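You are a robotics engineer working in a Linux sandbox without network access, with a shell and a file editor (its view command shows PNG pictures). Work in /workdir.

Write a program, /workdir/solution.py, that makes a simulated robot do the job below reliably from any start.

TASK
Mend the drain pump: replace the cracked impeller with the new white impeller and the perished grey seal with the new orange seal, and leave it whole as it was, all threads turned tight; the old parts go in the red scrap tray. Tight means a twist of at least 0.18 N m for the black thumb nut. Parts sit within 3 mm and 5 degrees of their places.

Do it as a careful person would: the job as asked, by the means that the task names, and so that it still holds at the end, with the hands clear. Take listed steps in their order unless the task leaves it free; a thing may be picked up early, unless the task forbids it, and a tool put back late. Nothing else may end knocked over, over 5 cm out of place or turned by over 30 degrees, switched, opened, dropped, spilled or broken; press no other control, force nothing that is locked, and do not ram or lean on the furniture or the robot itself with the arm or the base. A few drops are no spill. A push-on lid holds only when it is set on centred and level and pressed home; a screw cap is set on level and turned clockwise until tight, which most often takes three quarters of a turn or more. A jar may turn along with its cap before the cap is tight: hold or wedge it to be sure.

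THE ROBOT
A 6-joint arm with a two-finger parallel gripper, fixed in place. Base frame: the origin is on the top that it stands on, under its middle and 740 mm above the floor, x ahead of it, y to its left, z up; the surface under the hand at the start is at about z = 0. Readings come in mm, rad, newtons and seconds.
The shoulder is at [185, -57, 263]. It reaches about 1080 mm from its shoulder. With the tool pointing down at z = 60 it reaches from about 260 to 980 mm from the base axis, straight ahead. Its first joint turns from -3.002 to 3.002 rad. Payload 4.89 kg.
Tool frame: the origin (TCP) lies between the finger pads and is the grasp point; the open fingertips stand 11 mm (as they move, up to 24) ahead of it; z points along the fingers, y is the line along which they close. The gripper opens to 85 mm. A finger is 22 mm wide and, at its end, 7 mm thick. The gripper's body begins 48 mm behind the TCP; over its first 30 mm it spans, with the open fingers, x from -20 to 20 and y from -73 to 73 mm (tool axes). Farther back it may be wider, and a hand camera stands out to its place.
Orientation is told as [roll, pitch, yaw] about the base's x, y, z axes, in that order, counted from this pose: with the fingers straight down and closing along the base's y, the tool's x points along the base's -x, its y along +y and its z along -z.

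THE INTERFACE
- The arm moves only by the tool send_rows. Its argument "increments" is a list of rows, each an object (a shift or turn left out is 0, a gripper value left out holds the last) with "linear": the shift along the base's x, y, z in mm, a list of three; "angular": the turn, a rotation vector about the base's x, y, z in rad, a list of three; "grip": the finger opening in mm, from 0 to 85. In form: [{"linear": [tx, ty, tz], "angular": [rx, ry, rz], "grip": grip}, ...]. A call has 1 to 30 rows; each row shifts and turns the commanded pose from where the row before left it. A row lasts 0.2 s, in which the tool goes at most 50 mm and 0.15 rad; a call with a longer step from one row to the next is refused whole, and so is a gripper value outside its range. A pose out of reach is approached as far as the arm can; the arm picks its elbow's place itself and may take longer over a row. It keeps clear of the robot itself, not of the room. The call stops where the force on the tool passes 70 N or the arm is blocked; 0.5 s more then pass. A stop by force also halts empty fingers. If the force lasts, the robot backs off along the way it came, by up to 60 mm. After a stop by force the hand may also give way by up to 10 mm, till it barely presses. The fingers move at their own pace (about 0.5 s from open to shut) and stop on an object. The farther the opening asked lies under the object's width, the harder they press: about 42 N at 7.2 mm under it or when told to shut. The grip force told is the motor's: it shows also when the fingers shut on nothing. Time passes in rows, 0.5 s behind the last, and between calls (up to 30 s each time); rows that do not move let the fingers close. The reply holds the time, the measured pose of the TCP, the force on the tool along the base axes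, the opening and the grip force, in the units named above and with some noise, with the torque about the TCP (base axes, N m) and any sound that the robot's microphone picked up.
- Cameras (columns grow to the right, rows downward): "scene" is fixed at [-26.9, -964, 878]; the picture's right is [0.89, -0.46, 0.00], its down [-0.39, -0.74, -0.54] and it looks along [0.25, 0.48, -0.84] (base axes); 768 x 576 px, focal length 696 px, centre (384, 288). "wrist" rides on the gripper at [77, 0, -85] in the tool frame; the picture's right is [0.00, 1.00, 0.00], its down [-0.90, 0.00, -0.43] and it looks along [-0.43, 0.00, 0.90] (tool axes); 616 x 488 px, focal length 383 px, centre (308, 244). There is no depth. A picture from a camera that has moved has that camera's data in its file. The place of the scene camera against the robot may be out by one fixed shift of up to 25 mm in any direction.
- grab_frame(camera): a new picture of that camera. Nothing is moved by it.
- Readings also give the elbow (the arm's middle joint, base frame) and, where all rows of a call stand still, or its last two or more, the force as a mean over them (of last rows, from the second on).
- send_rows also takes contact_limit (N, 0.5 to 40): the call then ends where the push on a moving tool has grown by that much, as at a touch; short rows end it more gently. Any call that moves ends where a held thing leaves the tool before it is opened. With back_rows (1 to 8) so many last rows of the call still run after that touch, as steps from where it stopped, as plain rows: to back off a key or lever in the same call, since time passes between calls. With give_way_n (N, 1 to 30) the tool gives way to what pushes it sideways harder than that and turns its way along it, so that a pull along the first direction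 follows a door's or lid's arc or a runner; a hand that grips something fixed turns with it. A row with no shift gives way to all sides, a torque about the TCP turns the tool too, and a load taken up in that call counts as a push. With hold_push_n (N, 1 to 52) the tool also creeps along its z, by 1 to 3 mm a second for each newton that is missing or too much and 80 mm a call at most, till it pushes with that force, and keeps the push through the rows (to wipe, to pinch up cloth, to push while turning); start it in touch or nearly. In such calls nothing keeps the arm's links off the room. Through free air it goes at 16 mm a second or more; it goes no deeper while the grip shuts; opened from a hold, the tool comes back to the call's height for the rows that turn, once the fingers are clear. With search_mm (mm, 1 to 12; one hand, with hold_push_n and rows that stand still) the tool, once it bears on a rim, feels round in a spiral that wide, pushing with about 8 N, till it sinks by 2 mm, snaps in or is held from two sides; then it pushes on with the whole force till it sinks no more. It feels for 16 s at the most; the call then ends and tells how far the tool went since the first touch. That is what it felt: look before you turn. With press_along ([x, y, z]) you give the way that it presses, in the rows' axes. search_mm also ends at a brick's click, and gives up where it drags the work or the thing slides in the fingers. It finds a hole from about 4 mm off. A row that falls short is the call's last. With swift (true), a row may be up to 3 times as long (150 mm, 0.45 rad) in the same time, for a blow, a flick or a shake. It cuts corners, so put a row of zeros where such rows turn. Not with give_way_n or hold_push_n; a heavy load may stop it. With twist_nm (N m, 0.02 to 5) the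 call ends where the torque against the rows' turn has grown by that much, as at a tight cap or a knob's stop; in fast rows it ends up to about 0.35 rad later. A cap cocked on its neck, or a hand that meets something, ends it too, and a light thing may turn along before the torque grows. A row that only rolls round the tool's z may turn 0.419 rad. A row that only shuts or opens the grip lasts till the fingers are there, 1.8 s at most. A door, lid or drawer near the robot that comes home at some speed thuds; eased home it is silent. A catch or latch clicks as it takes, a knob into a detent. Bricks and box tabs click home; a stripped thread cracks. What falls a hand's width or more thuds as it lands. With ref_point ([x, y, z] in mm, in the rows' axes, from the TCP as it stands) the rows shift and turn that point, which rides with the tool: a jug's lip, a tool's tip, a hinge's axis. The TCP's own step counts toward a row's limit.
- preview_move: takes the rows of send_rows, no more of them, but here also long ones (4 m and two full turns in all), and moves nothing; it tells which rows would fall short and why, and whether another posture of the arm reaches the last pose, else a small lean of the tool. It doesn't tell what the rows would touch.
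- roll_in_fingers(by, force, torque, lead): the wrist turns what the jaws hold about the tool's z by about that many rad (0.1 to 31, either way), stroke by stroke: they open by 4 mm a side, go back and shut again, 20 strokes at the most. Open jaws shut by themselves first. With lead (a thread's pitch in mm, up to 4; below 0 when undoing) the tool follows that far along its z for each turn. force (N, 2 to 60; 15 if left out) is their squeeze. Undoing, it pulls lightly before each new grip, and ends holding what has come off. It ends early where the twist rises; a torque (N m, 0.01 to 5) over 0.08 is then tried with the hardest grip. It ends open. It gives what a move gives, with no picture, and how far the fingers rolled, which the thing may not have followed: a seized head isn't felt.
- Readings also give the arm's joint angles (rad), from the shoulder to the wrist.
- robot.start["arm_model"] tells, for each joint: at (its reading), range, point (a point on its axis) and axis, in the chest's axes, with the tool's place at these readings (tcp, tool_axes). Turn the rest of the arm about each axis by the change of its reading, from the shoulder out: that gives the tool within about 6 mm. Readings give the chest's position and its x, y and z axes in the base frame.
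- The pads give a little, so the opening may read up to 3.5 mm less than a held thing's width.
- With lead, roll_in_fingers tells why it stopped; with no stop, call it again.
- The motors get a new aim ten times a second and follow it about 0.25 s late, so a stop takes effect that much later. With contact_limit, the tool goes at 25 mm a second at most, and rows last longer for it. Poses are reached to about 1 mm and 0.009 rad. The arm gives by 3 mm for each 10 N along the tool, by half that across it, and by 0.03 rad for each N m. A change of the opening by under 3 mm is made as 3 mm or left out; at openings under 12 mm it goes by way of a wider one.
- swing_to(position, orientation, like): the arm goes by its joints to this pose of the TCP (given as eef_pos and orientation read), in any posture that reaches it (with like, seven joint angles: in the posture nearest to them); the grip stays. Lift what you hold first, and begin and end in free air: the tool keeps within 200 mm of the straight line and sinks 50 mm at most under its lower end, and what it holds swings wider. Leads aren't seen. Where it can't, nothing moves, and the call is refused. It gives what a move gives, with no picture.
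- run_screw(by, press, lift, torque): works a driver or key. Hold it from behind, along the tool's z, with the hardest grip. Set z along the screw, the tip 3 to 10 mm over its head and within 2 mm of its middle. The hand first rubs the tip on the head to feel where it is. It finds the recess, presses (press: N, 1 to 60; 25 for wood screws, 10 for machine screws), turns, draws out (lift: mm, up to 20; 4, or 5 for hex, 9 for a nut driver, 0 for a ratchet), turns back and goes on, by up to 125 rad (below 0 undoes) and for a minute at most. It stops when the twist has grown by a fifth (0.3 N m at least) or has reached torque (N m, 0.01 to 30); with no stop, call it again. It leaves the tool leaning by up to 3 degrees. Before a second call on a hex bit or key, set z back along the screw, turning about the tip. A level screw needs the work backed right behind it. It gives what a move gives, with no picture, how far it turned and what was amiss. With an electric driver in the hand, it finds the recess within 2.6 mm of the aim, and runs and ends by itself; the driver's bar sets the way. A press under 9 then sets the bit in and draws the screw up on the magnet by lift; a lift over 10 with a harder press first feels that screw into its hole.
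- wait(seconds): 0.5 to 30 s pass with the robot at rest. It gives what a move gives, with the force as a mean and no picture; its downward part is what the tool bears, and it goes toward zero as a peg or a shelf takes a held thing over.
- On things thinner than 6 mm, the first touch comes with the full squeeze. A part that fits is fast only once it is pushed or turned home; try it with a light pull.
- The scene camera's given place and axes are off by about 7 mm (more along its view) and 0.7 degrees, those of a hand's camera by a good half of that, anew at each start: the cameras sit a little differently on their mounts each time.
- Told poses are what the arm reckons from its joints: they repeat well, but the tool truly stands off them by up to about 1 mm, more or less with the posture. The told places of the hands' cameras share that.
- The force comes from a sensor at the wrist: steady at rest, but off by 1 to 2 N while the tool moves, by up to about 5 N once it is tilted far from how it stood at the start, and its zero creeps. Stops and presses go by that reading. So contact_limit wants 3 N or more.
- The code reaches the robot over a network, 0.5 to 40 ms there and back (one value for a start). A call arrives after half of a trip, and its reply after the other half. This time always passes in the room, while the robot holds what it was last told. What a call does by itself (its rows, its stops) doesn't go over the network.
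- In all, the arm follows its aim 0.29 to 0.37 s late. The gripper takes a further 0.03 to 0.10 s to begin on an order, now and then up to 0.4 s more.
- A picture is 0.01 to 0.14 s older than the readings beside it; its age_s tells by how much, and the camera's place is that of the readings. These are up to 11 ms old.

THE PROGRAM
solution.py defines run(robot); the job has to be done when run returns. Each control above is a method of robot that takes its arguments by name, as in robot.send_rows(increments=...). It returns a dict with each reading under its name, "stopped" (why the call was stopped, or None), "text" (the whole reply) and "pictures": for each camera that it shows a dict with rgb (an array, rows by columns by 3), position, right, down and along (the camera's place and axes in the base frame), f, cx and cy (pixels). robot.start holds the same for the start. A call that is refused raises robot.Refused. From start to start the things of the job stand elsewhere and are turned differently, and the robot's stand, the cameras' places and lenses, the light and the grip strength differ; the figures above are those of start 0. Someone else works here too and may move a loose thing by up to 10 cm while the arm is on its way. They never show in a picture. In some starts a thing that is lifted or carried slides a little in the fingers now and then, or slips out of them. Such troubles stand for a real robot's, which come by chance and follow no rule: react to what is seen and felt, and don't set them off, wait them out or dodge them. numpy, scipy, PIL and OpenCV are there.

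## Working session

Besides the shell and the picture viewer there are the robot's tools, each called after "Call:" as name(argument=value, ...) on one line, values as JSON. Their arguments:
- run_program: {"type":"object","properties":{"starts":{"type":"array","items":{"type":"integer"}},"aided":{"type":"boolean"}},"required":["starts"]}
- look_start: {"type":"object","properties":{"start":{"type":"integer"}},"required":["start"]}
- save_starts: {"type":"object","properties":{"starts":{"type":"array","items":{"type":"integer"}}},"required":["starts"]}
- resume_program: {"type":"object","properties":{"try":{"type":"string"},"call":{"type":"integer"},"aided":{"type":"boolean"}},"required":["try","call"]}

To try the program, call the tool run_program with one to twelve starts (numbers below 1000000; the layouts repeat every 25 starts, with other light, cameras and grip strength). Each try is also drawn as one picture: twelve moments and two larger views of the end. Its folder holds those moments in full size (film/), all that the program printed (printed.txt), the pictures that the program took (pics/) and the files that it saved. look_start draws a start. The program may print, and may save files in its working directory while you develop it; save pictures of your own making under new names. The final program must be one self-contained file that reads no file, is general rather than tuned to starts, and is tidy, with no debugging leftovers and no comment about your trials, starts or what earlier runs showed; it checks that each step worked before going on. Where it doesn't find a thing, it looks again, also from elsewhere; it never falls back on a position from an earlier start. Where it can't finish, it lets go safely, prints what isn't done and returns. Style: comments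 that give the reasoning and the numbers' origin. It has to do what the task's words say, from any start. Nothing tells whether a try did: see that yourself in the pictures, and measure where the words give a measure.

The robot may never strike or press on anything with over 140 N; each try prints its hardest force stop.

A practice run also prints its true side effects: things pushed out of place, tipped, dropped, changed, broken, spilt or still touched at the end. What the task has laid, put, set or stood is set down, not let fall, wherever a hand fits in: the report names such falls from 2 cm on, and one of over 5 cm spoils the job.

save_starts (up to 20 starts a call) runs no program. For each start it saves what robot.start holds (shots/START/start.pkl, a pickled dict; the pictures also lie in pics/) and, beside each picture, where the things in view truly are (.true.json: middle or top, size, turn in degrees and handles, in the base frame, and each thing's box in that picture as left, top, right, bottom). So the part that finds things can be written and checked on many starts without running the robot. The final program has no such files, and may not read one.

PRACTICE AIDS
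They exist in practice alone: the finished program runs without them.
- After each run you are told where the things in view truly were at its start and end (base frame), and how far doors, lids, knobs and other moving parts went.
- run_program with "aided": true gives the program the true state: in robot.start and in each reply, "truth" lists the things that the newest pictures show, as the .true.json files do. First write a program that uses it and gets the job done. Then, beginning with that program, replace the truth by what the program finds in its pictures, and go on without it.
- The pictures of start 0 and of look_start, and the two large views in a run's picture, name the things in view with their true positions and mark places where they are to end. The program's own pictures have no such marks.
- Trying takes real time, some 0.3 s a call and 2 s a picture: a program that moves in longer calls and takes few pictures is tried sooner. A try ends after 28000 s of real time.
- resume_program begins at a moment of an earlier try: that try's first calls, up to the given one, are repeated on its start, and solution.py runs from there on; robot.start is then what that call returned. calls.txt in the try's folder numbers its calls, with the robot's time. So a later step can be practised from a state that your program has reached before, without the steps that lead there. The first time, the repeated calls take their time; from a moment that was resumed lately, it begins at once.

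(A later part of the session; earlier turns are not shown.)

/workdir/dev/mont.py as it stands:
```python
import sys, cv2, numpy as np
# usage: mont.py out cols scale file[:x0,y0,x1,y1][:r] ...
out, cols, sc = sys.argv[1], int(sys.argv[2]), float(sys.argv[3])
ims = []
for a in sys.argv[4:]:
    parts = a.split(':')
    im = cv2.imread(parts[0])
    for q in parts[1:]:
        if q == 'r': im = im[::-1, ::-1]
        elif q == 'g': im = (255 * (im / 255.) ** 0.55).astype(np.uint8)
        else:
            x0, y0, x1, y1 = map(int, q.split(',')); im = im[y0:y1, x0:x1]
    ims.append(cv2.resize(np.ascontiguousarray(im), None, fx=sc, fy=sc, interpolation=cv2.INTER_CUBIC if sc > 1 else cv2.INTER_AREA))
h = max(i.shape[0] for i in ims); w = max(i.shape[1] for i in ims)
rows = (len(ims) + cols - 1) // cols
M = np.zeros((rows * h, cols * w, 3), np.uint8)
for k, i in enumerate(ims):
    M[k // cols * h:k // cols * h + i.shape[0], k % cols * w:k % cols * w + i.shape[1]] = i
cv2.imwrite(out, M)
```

View /tmp/m.png

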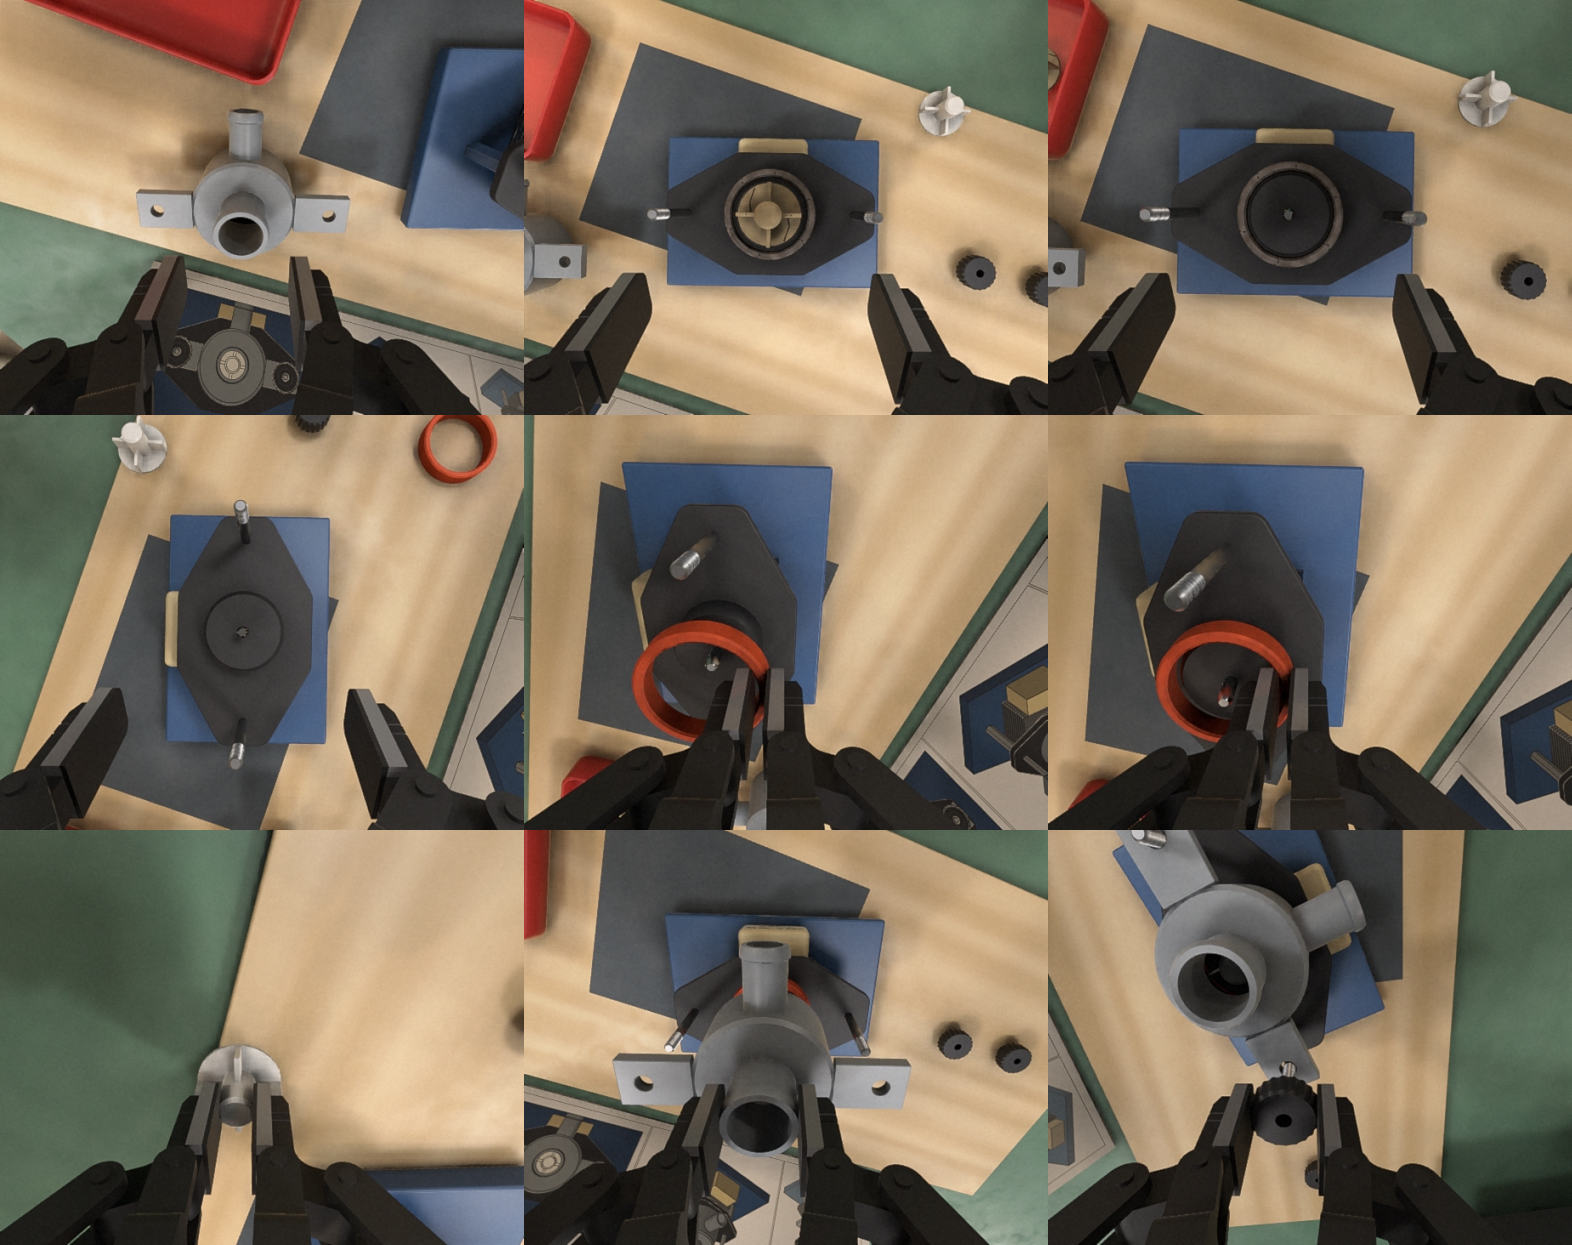

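```bash
cd /workdir; ls shots/0/pics; python3 - <<'EOF'
import json,glob,pickle,numpy as np
d=json.load(open('shots/0/pics/000_scene.true.json'))
print(json.dumps(d)[:1800])
s=pickle.load(open('shots/0/start.pkl','rb'))
print(s.keys()); print(s['arm_model'])
EOF
```

```text
000_scene.json
000_scene.png
000_scene.true.json
000_wrist.json
000_wrist.png
000_wrist.true.json
{"time_s": 0.0, "things": [{"name": "pump motor", "centre": [246.0, -473.0, 70.0], "size": [170.0, 120.0, 122.0], "yaw": -76.0, "tilt": 0, "foot_top_z": [9.0, 131.0], "box": [336, 207, 474, 344]}, {"name": "new orange seal", "centre": [366.0, -293.0, 15.0], "size": [56.0, 56.0, 12.0], "yaw": -47.0, "tilt": 0, "foot_top_z": [9.0, 21.0], "box": [399, 156, 434, 186]}, {"name": "grey pump chamber", "centre": [233.0, -476.0, 110.0], "size": [132.0, 93.0, 70.0], "yaw": -76.0, "tilt": 0, "foot_top_z": [75.0, 145.0], "box": [367, 213, 446, 277]}, {"name": "new white impeller", "centre": [128.0, -357.0, 21.0], "size": [38.0, 38.0, 24.0], "yaw": -79.0, "tilt": 0, "foot_top_z": [9.0, 34.0], "box": [286, 243, 311, 266]}, {"name": "black thumb nut", "centre": [233.0, -420.0, 126.0], "size": [27.0, 27.0, 18.0], "yaw": -76.0, "tilt": 0, "foot_top_z": [117.0, 135.0], "box": [369, 199, 389, 220]}, {"name": "black thumb nut", "centre": [259.0, -525.0, 126.0], "size": [27.0, 27.0, 18.0], "yaw": -76.0, "tilt": 0, "foot_top_z": [117.0, 135.0], "box": [423, 247, 445, 269]}, {"name": "tray", "top": [192.0, -734.0, 13.0], "size": [144.0, 114.0], "yaw": -94.0}]}
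dict_keys(['stopped', 'text', 'clock', 'eef_pos', 'orientation', 'contact_force', 'torque', 'grip_width', 'grip_force', 'joint angles', 'elbow', 'chest position', 'chest axes', 'pictures', 'arm_model'])
{'at': [-2.00154, 0.10943, 0.0, 1.67552, 1.78408, 1.5687, -1.99962], 'range': [[-2.96706, 2.96706], [-1.65806, 1.95477], [0.0, 0.0], [0.03491, 2.86234], [-1.15192, 4.76475], [-2.96706, 2.96706], [-3.05433, 3.05433]], 'point': [[60.0, 0.0, 0.0], [185.4, -57.6, 0.0], [185.4, -57.6, 0.0], [47.0, -45.1, 422.5], [-113.0, -393.1, 339.2], [2.4, -446.2, 339.2], [-39.1, -537.1, 239.2]], 'axis': [[0.0, 0.0, 1.0], [0.9086, -0.4176, 0.0], [0.0, 0.0, 0.0], [0.9086, -0.4176, 0.0], [-0.9086, 0.4176, 0.0], [0.4176, 0.9086, 0.0008], [0.0022, -0.0002, -1.0]], 'slides': [False, False, False, False, False, False, False], 'tcp': [-38.8, -537.1, 97.1], 'tool_axes': [[-1.0, 0.002, -0.0022], [0.002, 1.0, -0.0002], [0.0022, -0.0002, -1.0]]}
```

```bash
cd /workdir; python3 dev/mont.py /tmp/m.png 5 0.42 $(for i in $(seq 0 24); do echo shots/$i/pics/000_scene.png; done)
```

```text
(no output)
```

View /tmp/m.png

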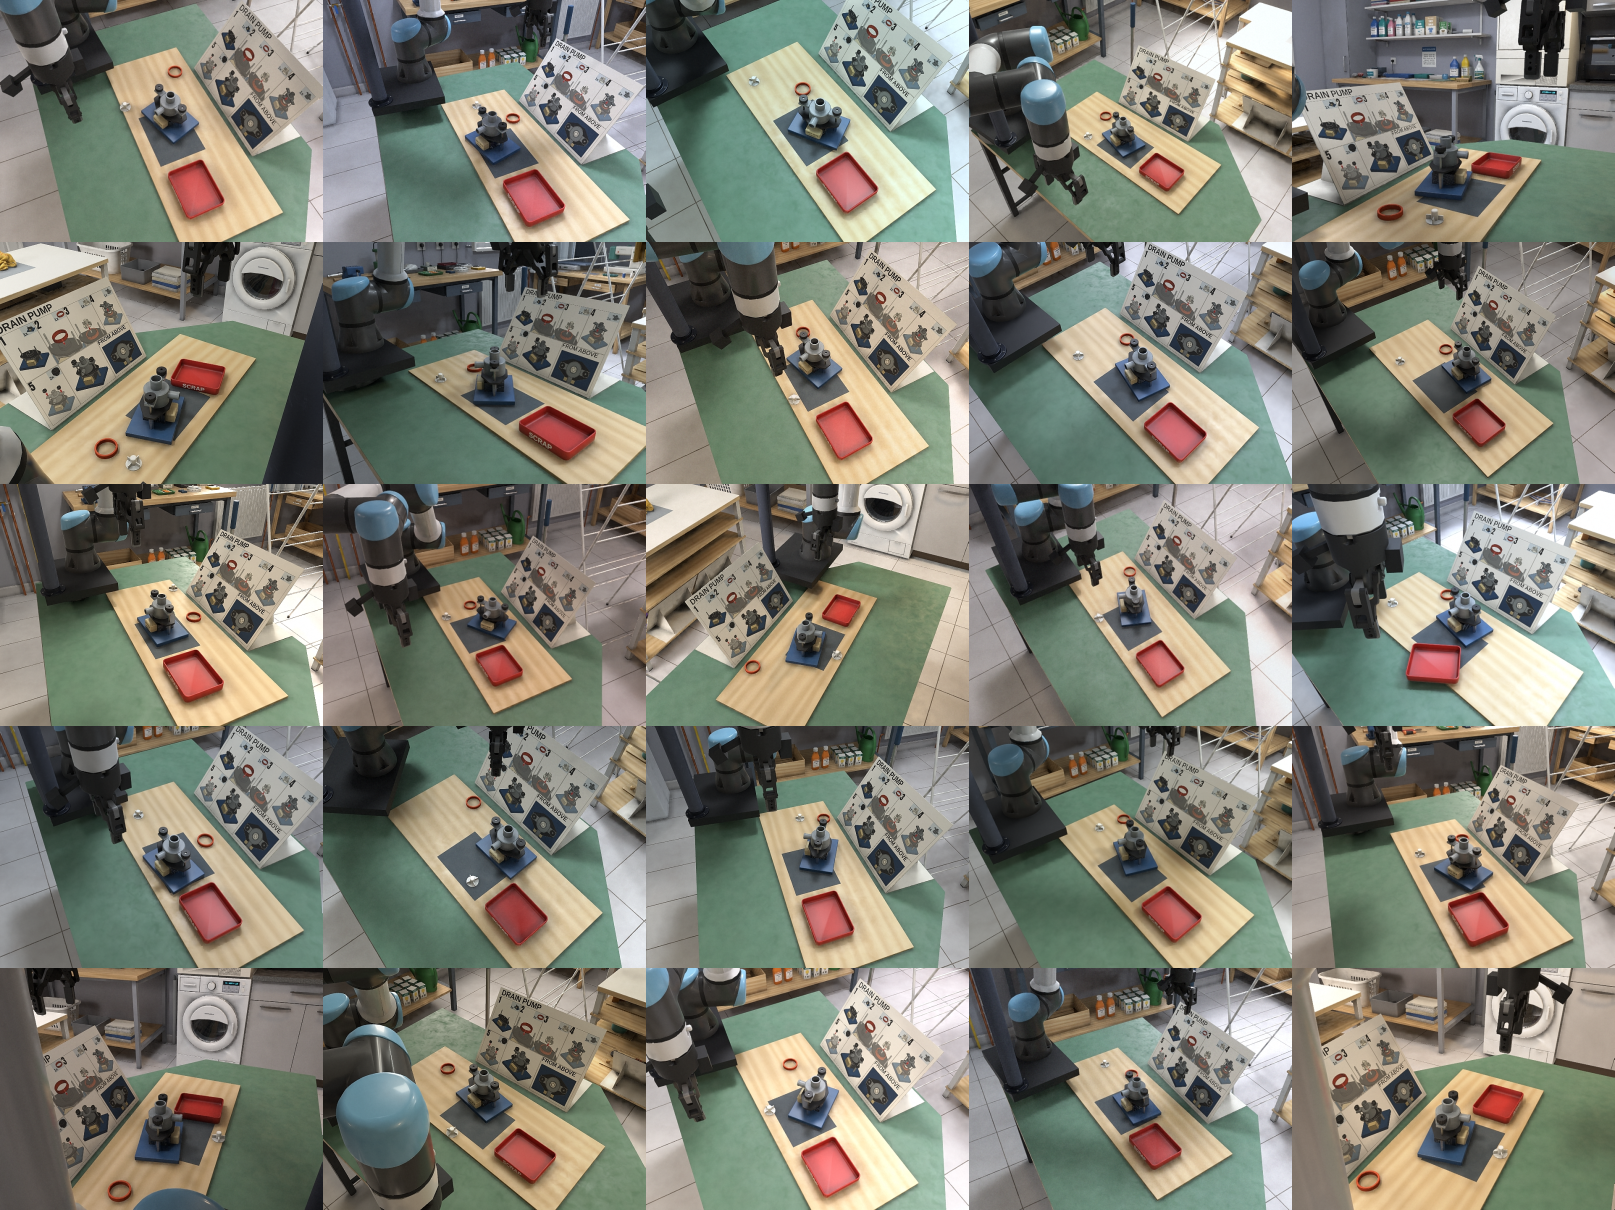

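```bash
cd /workdir; python3 - <<'EOF'
import json,glob,pickle,numpy as np
np.set_printoptions(precision=2,suppress=True,linewidth=250)
for i in range(25):
    s=pickle.load(open(f'shots/{i}/start.pkl','rb'))
    th={}
    for c in ('scene','wrist'):
        for t in json.load(open(f'shots/{i}/pics/000_{c}.true.json'))['things']: th[t['name']]=t
    p=th['pump motor']; c=np.array(p['centre'][:2]); y=np.radians(p['yaw'])
    Rm=np.array([[np.cos(y),np.sin(y)],[-np.sin(y),np.cos(y)]])
    def rel(n):
        if n not in th: return '    -     '
        t=th[n]; return '%4d,%4d'%tuple(Rm@(np.array(t.get('centre',t.get('top'))[:2])-c))
    def rad(n):
        if n not in th: return 0
        t=th[n]; q=t.get('centre',t.get('top')); return np.hypot(q[0]-60,q[1])
    w=s['pictures']['wrist']
    print(i,'tcp',np.round(s['eef_pos']).astype(int),'j',np.array(s['joint angles']),'pump',c.astype(int),int(p['yaw']),'| seal',rel('new orange seal'),'imp',rel('new white impeller'),'tray',rel('tray'),'| r %d %d %d %d'%tuple(rad(n) for n in('pump motor','new orange seal','new white impeller','tray')),'f',w['f'],w['rgb'].shape[:2], s['arm_model']['point'][0], s['chest position'][2])
EOF
```

```text
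0 tcp [ -39 -537  360] j [-2.    0.11  0.    1.68  1.78  1.57 -2.  ] pump [ 246 -473] -76 | seal -145, 159 imp -141, -86 tray  240,-115 | r 508 423 363 745 f 382.7 (488, 616) [60.0, 0.0, 0.0] 263.0
1 tcp [ 458 -330  327] j [-0.95  0.06  0.    1.82  1.88  1.57 -0.95] pump [ 267 -441] -72 | seal  -66, 157 imp -228,  94 tray  250, -48 | r 487 470 298 733 f 382.7 (488, 616) [60.0, 0.0, 0.0] 262.9
2 tcp [-191 -752  380] j [-2.06  0.76  0.    0.68  1.44  1.57 -2.06] pump [ 292 -550] -60 | seal -114, 115 imp -287,  77 tray  150,-147 | r 596 479 304 775 f 382.7 (488, 616) [60.0, 0.0, 0.0] 263.0
3 tcp [-258 -732  431] j [-2.15  0.83  0.    0.41  1.25  1.57 -2.15] pump [ 266 -504] -108 | seal -178,  19 imp -112,-116 tray  237,  24 | r 544 440 383 754 f 382.7 (488, 616) [60.0, 0.0, 0.0] 263.1
4 tcp [523 296 328] j [0.32 0.14 0.   1.73 1.87 1.57 0.32] pump [224 478] 110 | seal -183,  79 imp -186, -22 tray  165,-125 | r 505 316 397 712 f 382.7 (488, 616) [60.0, 0.0, 0.0] 263.0
5 tcp [ 170 -441  418] j [-1.62 -0.13  0.    1.77  1.63  1.57 -1.62] pump [ 295 -431] -66 | seal -135,  91 imp -158,  12 tray  193, -81 | r 490 376 334 684 f 382.7 (488, 616) [60.0, 0.0, 0.0] 263.1
6 tcp [ 251 -586  353] j [-1.48  0.28  0.    1.49  1.77  1.57 -1.48] pump [ 304 -432] -133 | seal -157, -73 imp  -70,-182 tray  214, 153 | r 496 400 300 724 f 382.7 (488, 616) [60.0, 0.0, 0.0] 262.9
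7 tcp [  97 -588  356] j [-1.74  0.21  0.    1.57  1.78  1.57 -1.74] pump [ 291 -440] -75 | seal -142,  73 imp   58,-145 tray  244,-104 | r 496 387 544 729 f 382.7 (488, 616) [60.0, 0.0, 0.0] 263.0
8 tcp [ 215 -403  394] j [-1.52 -0.19  0.    1.87  1.68  1.57 -1.52] pump [ 238 -534] -107 | seal -174,  34 imp -187,-156 tray  227, -17 | r 562 459 319 752 f 382.7 (488, 616) [60.0, 0.0, 0.0] 262.9
9 tcp [ 353 -453  323] j [-1.25  0.12  0.    1.76  1.88  1.57 -1.25] pump [ 328 -571] -97 | seal -157,   9 imp -206,-180 tray  214,-103 | r 630 511 362 783 f 382.7 (488, 616) [60.0, 0.0, 0.0] 262.7
10 tcp [ 106 -533  390] j [-1.74  0.07  0.    1.64  1.71  1.57 -1.74] pump [ 232 -447] -89 | seal   -4, 136 imp -234, 172 tray  243, -25 | r 478 537 399 707 f 382.7 (488, 616) [60.0, 0.0, 0.0] 263.0
11 tcp [-167 -758  390] j [-2.03  0.76  0.    0.65  1.41  1.57 -2.03] pump [ 266 -472] -59 | seal -147,  68 imp -193, -50 tray  129,-193 | r 514 363 337 691 f 382.7 (488, 616) [60.0, 0.0, 0.0] 263.0
12 tcp [ 276 -372  392] j [-1.36 -0.19  0.    1.88  1.69  1.57 -1.36] pump [ 260 -481] 105 | seal -131, 170 imp  -14,-120 tray  223,-103 | r 520 655 563 339 f 382.7 (488, 616) [60.0, 0.0, 0.0] 262.7
13 tcp [  80 -487  401] j [-1.81 -0.05  0.    1.74  1.69  1.57 -1.81] pump [ 279 -423] -113 | seal -203,  13 imp   28,-146 tray  267,  55 | r 476 393 398 710 f 382.7 (488, 616) [60.0, 0.0, 0.0] 263.0
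14 tcp [ 347 -492  383] j [-1.28  0.15  0.    1.56  1.72  1.57 -1.28] pump [ 536 -176] -58 | seal -162,  47 imp -245,-147 tray   80,-174 | r 507 430 225 501 f 382.7 (488, 616) [60.0, 0.0, 0.0] 263.1
15 tcp [ -26 -560  339] j [-1.96  0.17  0.    1.66  1.83  1.57 -1.96] pump [ 167 -511] -84 | seal  -26, 156 imp -264,  34 tray  190, -12 | r 522 535 269 711 f 382.7 (488, 616) [60.0, 0.0, 0.0] 263.0
16 tcp [ 506 -244  366] j [-0.77  0.02  0.    1.76  1.78  1.57 -0.77] pump [ 550 -291] -45 | seal -232,  53 imp    9,-151 tray  175,-124 | r 569 373 562 727 f 382.7 (488, 616) [60.0, 0.0, 0.0] 262.9
17 tcp [ 177 -589  420] j [-1.6   0.22  0.    1.39  1.61  1.57 -1.6 ] pump [ 346 -428] -115 | seal -212, -18 imp -196,-121 tray  257,  65 | r 514 425 326 728 f 382.7 (488, 616) [60.0, 0.0, 0.0] 262.9
18 tcp [ 507 -297  340] j [-0.84  0.1   0.    1.74  1.84  1.57 -0.84] pump [ 325 -405] -106 | seal -219,  25 imp -196, -86 tray  270,  25 | r 483 403 304 705 f 382.7 (488, 616) [60.0, 0.0, 0.0] 262.9
19 tcp [ 129 -416  379] j [-1.73 -0.21  0.    1.93  1.72  1.57 -1.73] pump [ 322 -537] -64 | seal -145, 160 imp -192, -29 tray  168,-134 | r 597 480 406 777 f 382.7 (488, 616) [60.0, 0.0, 0.0] 263.1
20 tcp [ 488 -322  418] j [-0.9   0.06  0.    1.58  1.64  1.57 -0.9 ] pump [ 294 -434] -72 | seal -192,  75 imp   33,-167 tray  168,-109 | r 493 335 524 653 f 382.7 (488, 616) [60.0, 0.0, 0.0] 262.9
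21 tcp [-136 -764  337] j [-1.99  0.73  0.    0.83  1.57  1.57 -1.99] pump [ 325 -413] -94 | seal -215,  -2 imp   43,-167 tray  255, -52 | r 490 341 455 692 f 382.7 (488, 616) [60.0, 0.0, 0.0] 263.0
22 tcp [  24 -549  343] j [-1.88  0.13  0.    1.7   1.83  1.57 -1.88] pump [ 352 -441] -137 | seal -133,-157 imp   85,-127 tray  192, 131 | r 528 367 430 710 f 382.7 (488, 616) [60.0, 0.0, 0.0] 262.9
23 tcp [ 482 -394  340] j [-0.98  0.19  0.    1.63  1.82  1.57 -0.98] pump [ 262 -445] -98 | seal -174,  73 imp -294,   3 tray  203, -42 | r 488 411 290 654 f 382.7 (488, 616) [60.0, 0.0, 0.0] 262.8
24 tcp [ 137 -516  364] j [-1.68  0.05  0.    1.73  1.78  1.57 -1.68] pump [ 289 -543] -82 | seal -191, 147 imp  -13,-147 tray  193,-111 | r 589 481 555 763 f 382.7 (488, 616) [60.0, 0.0, 0.0] 262.9
```

```bash
cd /workdir; cat > dev/c1.py <<'EOF'
import math, pickle, time
import numpy as np, cv2
from scipy.spatial.transform import Rotation
T0 = time.time()
FLIP = np.diag([-1.0, 1.0, -1.0])
def wrap(a, period=2 * math.pi):
    return (a + period / 2) % period - period / 2
def turn(v):
    return Rotation.from_rotvec(v).as_matrix()
def rotvec(R):
    return Rotation.from_matrix(R).as_rotvec()
def rz(a):
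    return turn([0, 0, a])
def tool_axes(yaw, tilt=0.0):
    return rz(yaw) @ turn([0, tilt, 0]) @ FLIP
def yaw_of(R):
    return math.atan2(-R[0, 1], R[1, 1])
class Arm:
    def __init__(self, robot):
        self.robot = robot
        self.read = robot.start
        model = robot.start['arm_model']
        self.hub = np.array(model['point'][0][:2])
        self.side = abs((np.array(model['tcp']) - model['point'][0]) @ np.array(model['axis'][1]))
        self.aim, self.aim_axes = self.p, self.axes
    @property
    def p(self):
        return np.array(self.read['eef_pos'], float)
    @property
    def axes(self):
        return Rotation.from_euler('xyz', self.read['orientation']).as_matrix() @ FLIP
    def heading(self, p, axes):
        x, y = (np.asarray(p) - 142 * axes[:, 2])[:2] - self.hub
        return math.atan2(y, x) - math.asin(min(1.0, self.side / math.hypot(x, y)))
    def roll_at(self, p, axes):
        return wrap(self.heading(p, axes) - yaw_of(axes))
    def path(self, p, axes, step=48.0):
        a, b = self.aim[:2] - self.hub, np.asarray(p[:2]) - self.hub
        a0 = math.atan2(a[1], a[0]); da = wrap(math.atan2(b[1], b[0]) - a0)
        y0 = yaw_of(self.aim_axes)
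        dy = wrap(self.heading(p, axes) - self.heading(self.aim, self.aim_axes)) - self.roll_at(p, axes) + self.roll_at(self.aim, self.aim_axes)
        l0, l1 = (rotvec(rz(-yaw_of(R)) @ R @ FLIP) for R in (self.aim_axes, axes))
        ra, rb = np.linalg.norm(a), np.linalg.norm(b)
        far = math.hypot(math.hypot(rb - ra, da * max(ra, rb)), p[2] - self.aim[2])
        n = max(1, math.ceil(max(far / step, math.hypot(dy, np.linalg.norm(l1 - l0)) / 0.14)))
        rows, q0, R0 = [], self.aim, self.aim_axes
        for s in np.arange(1, n + 1) / n:
            r, az = ra + s * (rb - ra), a0 + s * da
            q = np.array([self.hub[0] + r * math.cos(az), self.hub[1] + r * math.sin(az), self.aim[2] + s * (p[2] - self.aim[2])])
            R = rz(y0 + s * dy) @ turn(l0 + s * (l1 - l0)) @ FLIP
            rows.append({'linear': (q - q0).tolist(), 'angular': rotvec(R @ R0.T).tolist()})
            q0, R0 = q, R
        return rows
    def send(self, rows, **kw):
        for i in range(0, len(rows), 30):
            part = rows[i:i + 30]
            self.read = self.robot.send_rows(increments=part, **kw)
            for row in part:
                self.aim = self.aim + row.get('linear', 0)
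                self.aim_axes = turn(row.get('angular', [0, 0, 0])) @ self.aim_axes
            r = self.read
            short = [v for k, v in r.items() if 'out of reach' in k]
            print('t=%.1f w%.0f' % (r['clock'], time.time() - T0), r['eef_pos'], np.round(self.p - self.aim, 1), np.round(rotvec(self.axes @ self.aim_axes.T), 3), 'j7', r['joint angles'][6], round(self.roll_at(self.p, self.axes), 3), r['stopped'], short)
            if r['stopped'] or short:
                self.aim, self.aim_axes = self.p, self.axes
                return False
        return True
    def go(self, p, axes):
        return self.send(self.path(np.array(p, float), axes) + [{}])
    def pic(self, name, cam='wrist'):
        rep = self.robot.grab_frame(camera=cam)
        pickle.dump({'pic': rep['pictures'][cam], 'rep': {k: v for k, v in rep.items() if k != 'pictures'}, 'last': {k: v for k, v in self.read.items() if k != 'pictures'}}, open(name + '.pkl', 'wb'))
        cv2.imwrite(name + '.png', rep['pictures'][cam]['rgb'][:, :, ::-1])
        return rep
    def look(self, target, yaw, tilt, dist, name):
        R = tool_axes(yaw, tilt)
        cam = np.array(target, float) - R @ np.array([-0.4314, 0, 0.9021]) * dist
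        self.go(cam - R @ np.array([77, 0, -85.0]), R)
        return self.pic(name)
def run(robot):
    print('wall', time.time() % 10000)
    a = Arm(robot)
    th = {t['name']: t for t in robot.start['truth']}
    C = np.array(th['pump motor']['centre'][:2]); Y = math.radians(th['pump motor']['yaw'])
    a.go([*a.p[:2], 400], a.axes)
    ys = sorted([Y + math.pi / 2, Y - math.pi / 2], key=lambda y: abs(a.roll_at([*C, 0], tool_axes(y))))
    th.update({t['name']: t for t in a.look([*C, 9], ys[0], 0.445, 520, 'over')['truth']})
    h = a.heading([*C, 0], tool_axes(0))
    for k, (j, z) in enumerate([(-2.4, 260), (-0.8, 240), (0.8, 290), (2.4, 240)]):
        a.go([*C, z], tool_axes(h - j)); a.pic('cal%d' % k)
    th.update({t['name']: t for t in a.look([*C, 9], ys[0], 0.445, 330, 'cal4')['truth']})
    for n, name, z in [('imp', 'new white impeller', 110), ('seal', 'new orange seal', 110), ('tray', 'tray', 160)]:
        if name not in th: print('missing', name); continue
        q = np.array(th[name].get('centre', th[name].get('top'))[:2])
        h = a.heading([*q, 0], tool_axes(0))
        a.go([*a.p[:2], max(200, a.p[2])], a.aim_axes)
        for j in np.arange(-3, 3.1, 0.75):
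            rows = a.path(np.array([*q, 47.0]), tool_axes(h - j))
        y = Y + math.pi / 2
        if abs(a.roll_at([*q, 0], tool_axes(y))) > 2.9: y = h + 2.8 * np.sign(wrap(y - h))
        a.go([*q, 200], tool_axes(y))
        if n == 'imp':
            for j in np.arange(-2.8, 2.9, 0.7):
                rows = a.path(np.array([*q, 200.0]), tool_axes(h - j))
                tot = np.sum([r['angular'] for r in rows], 0)
                rep = robot.preview_move(increments=[{'angular': tot.tolist()}, {'linear': [0, 0, -153]}])
                print(round(j, 1), {k: v for k, v in rep.items() if k not in ('truth', 'text')})
        a.go([*q, z], tool_axes(y)); a.pic(n)
    print('wall', time.time() % 10000)
EOF
cp dev/c1.py solution.py
```

```text
(no output)
```

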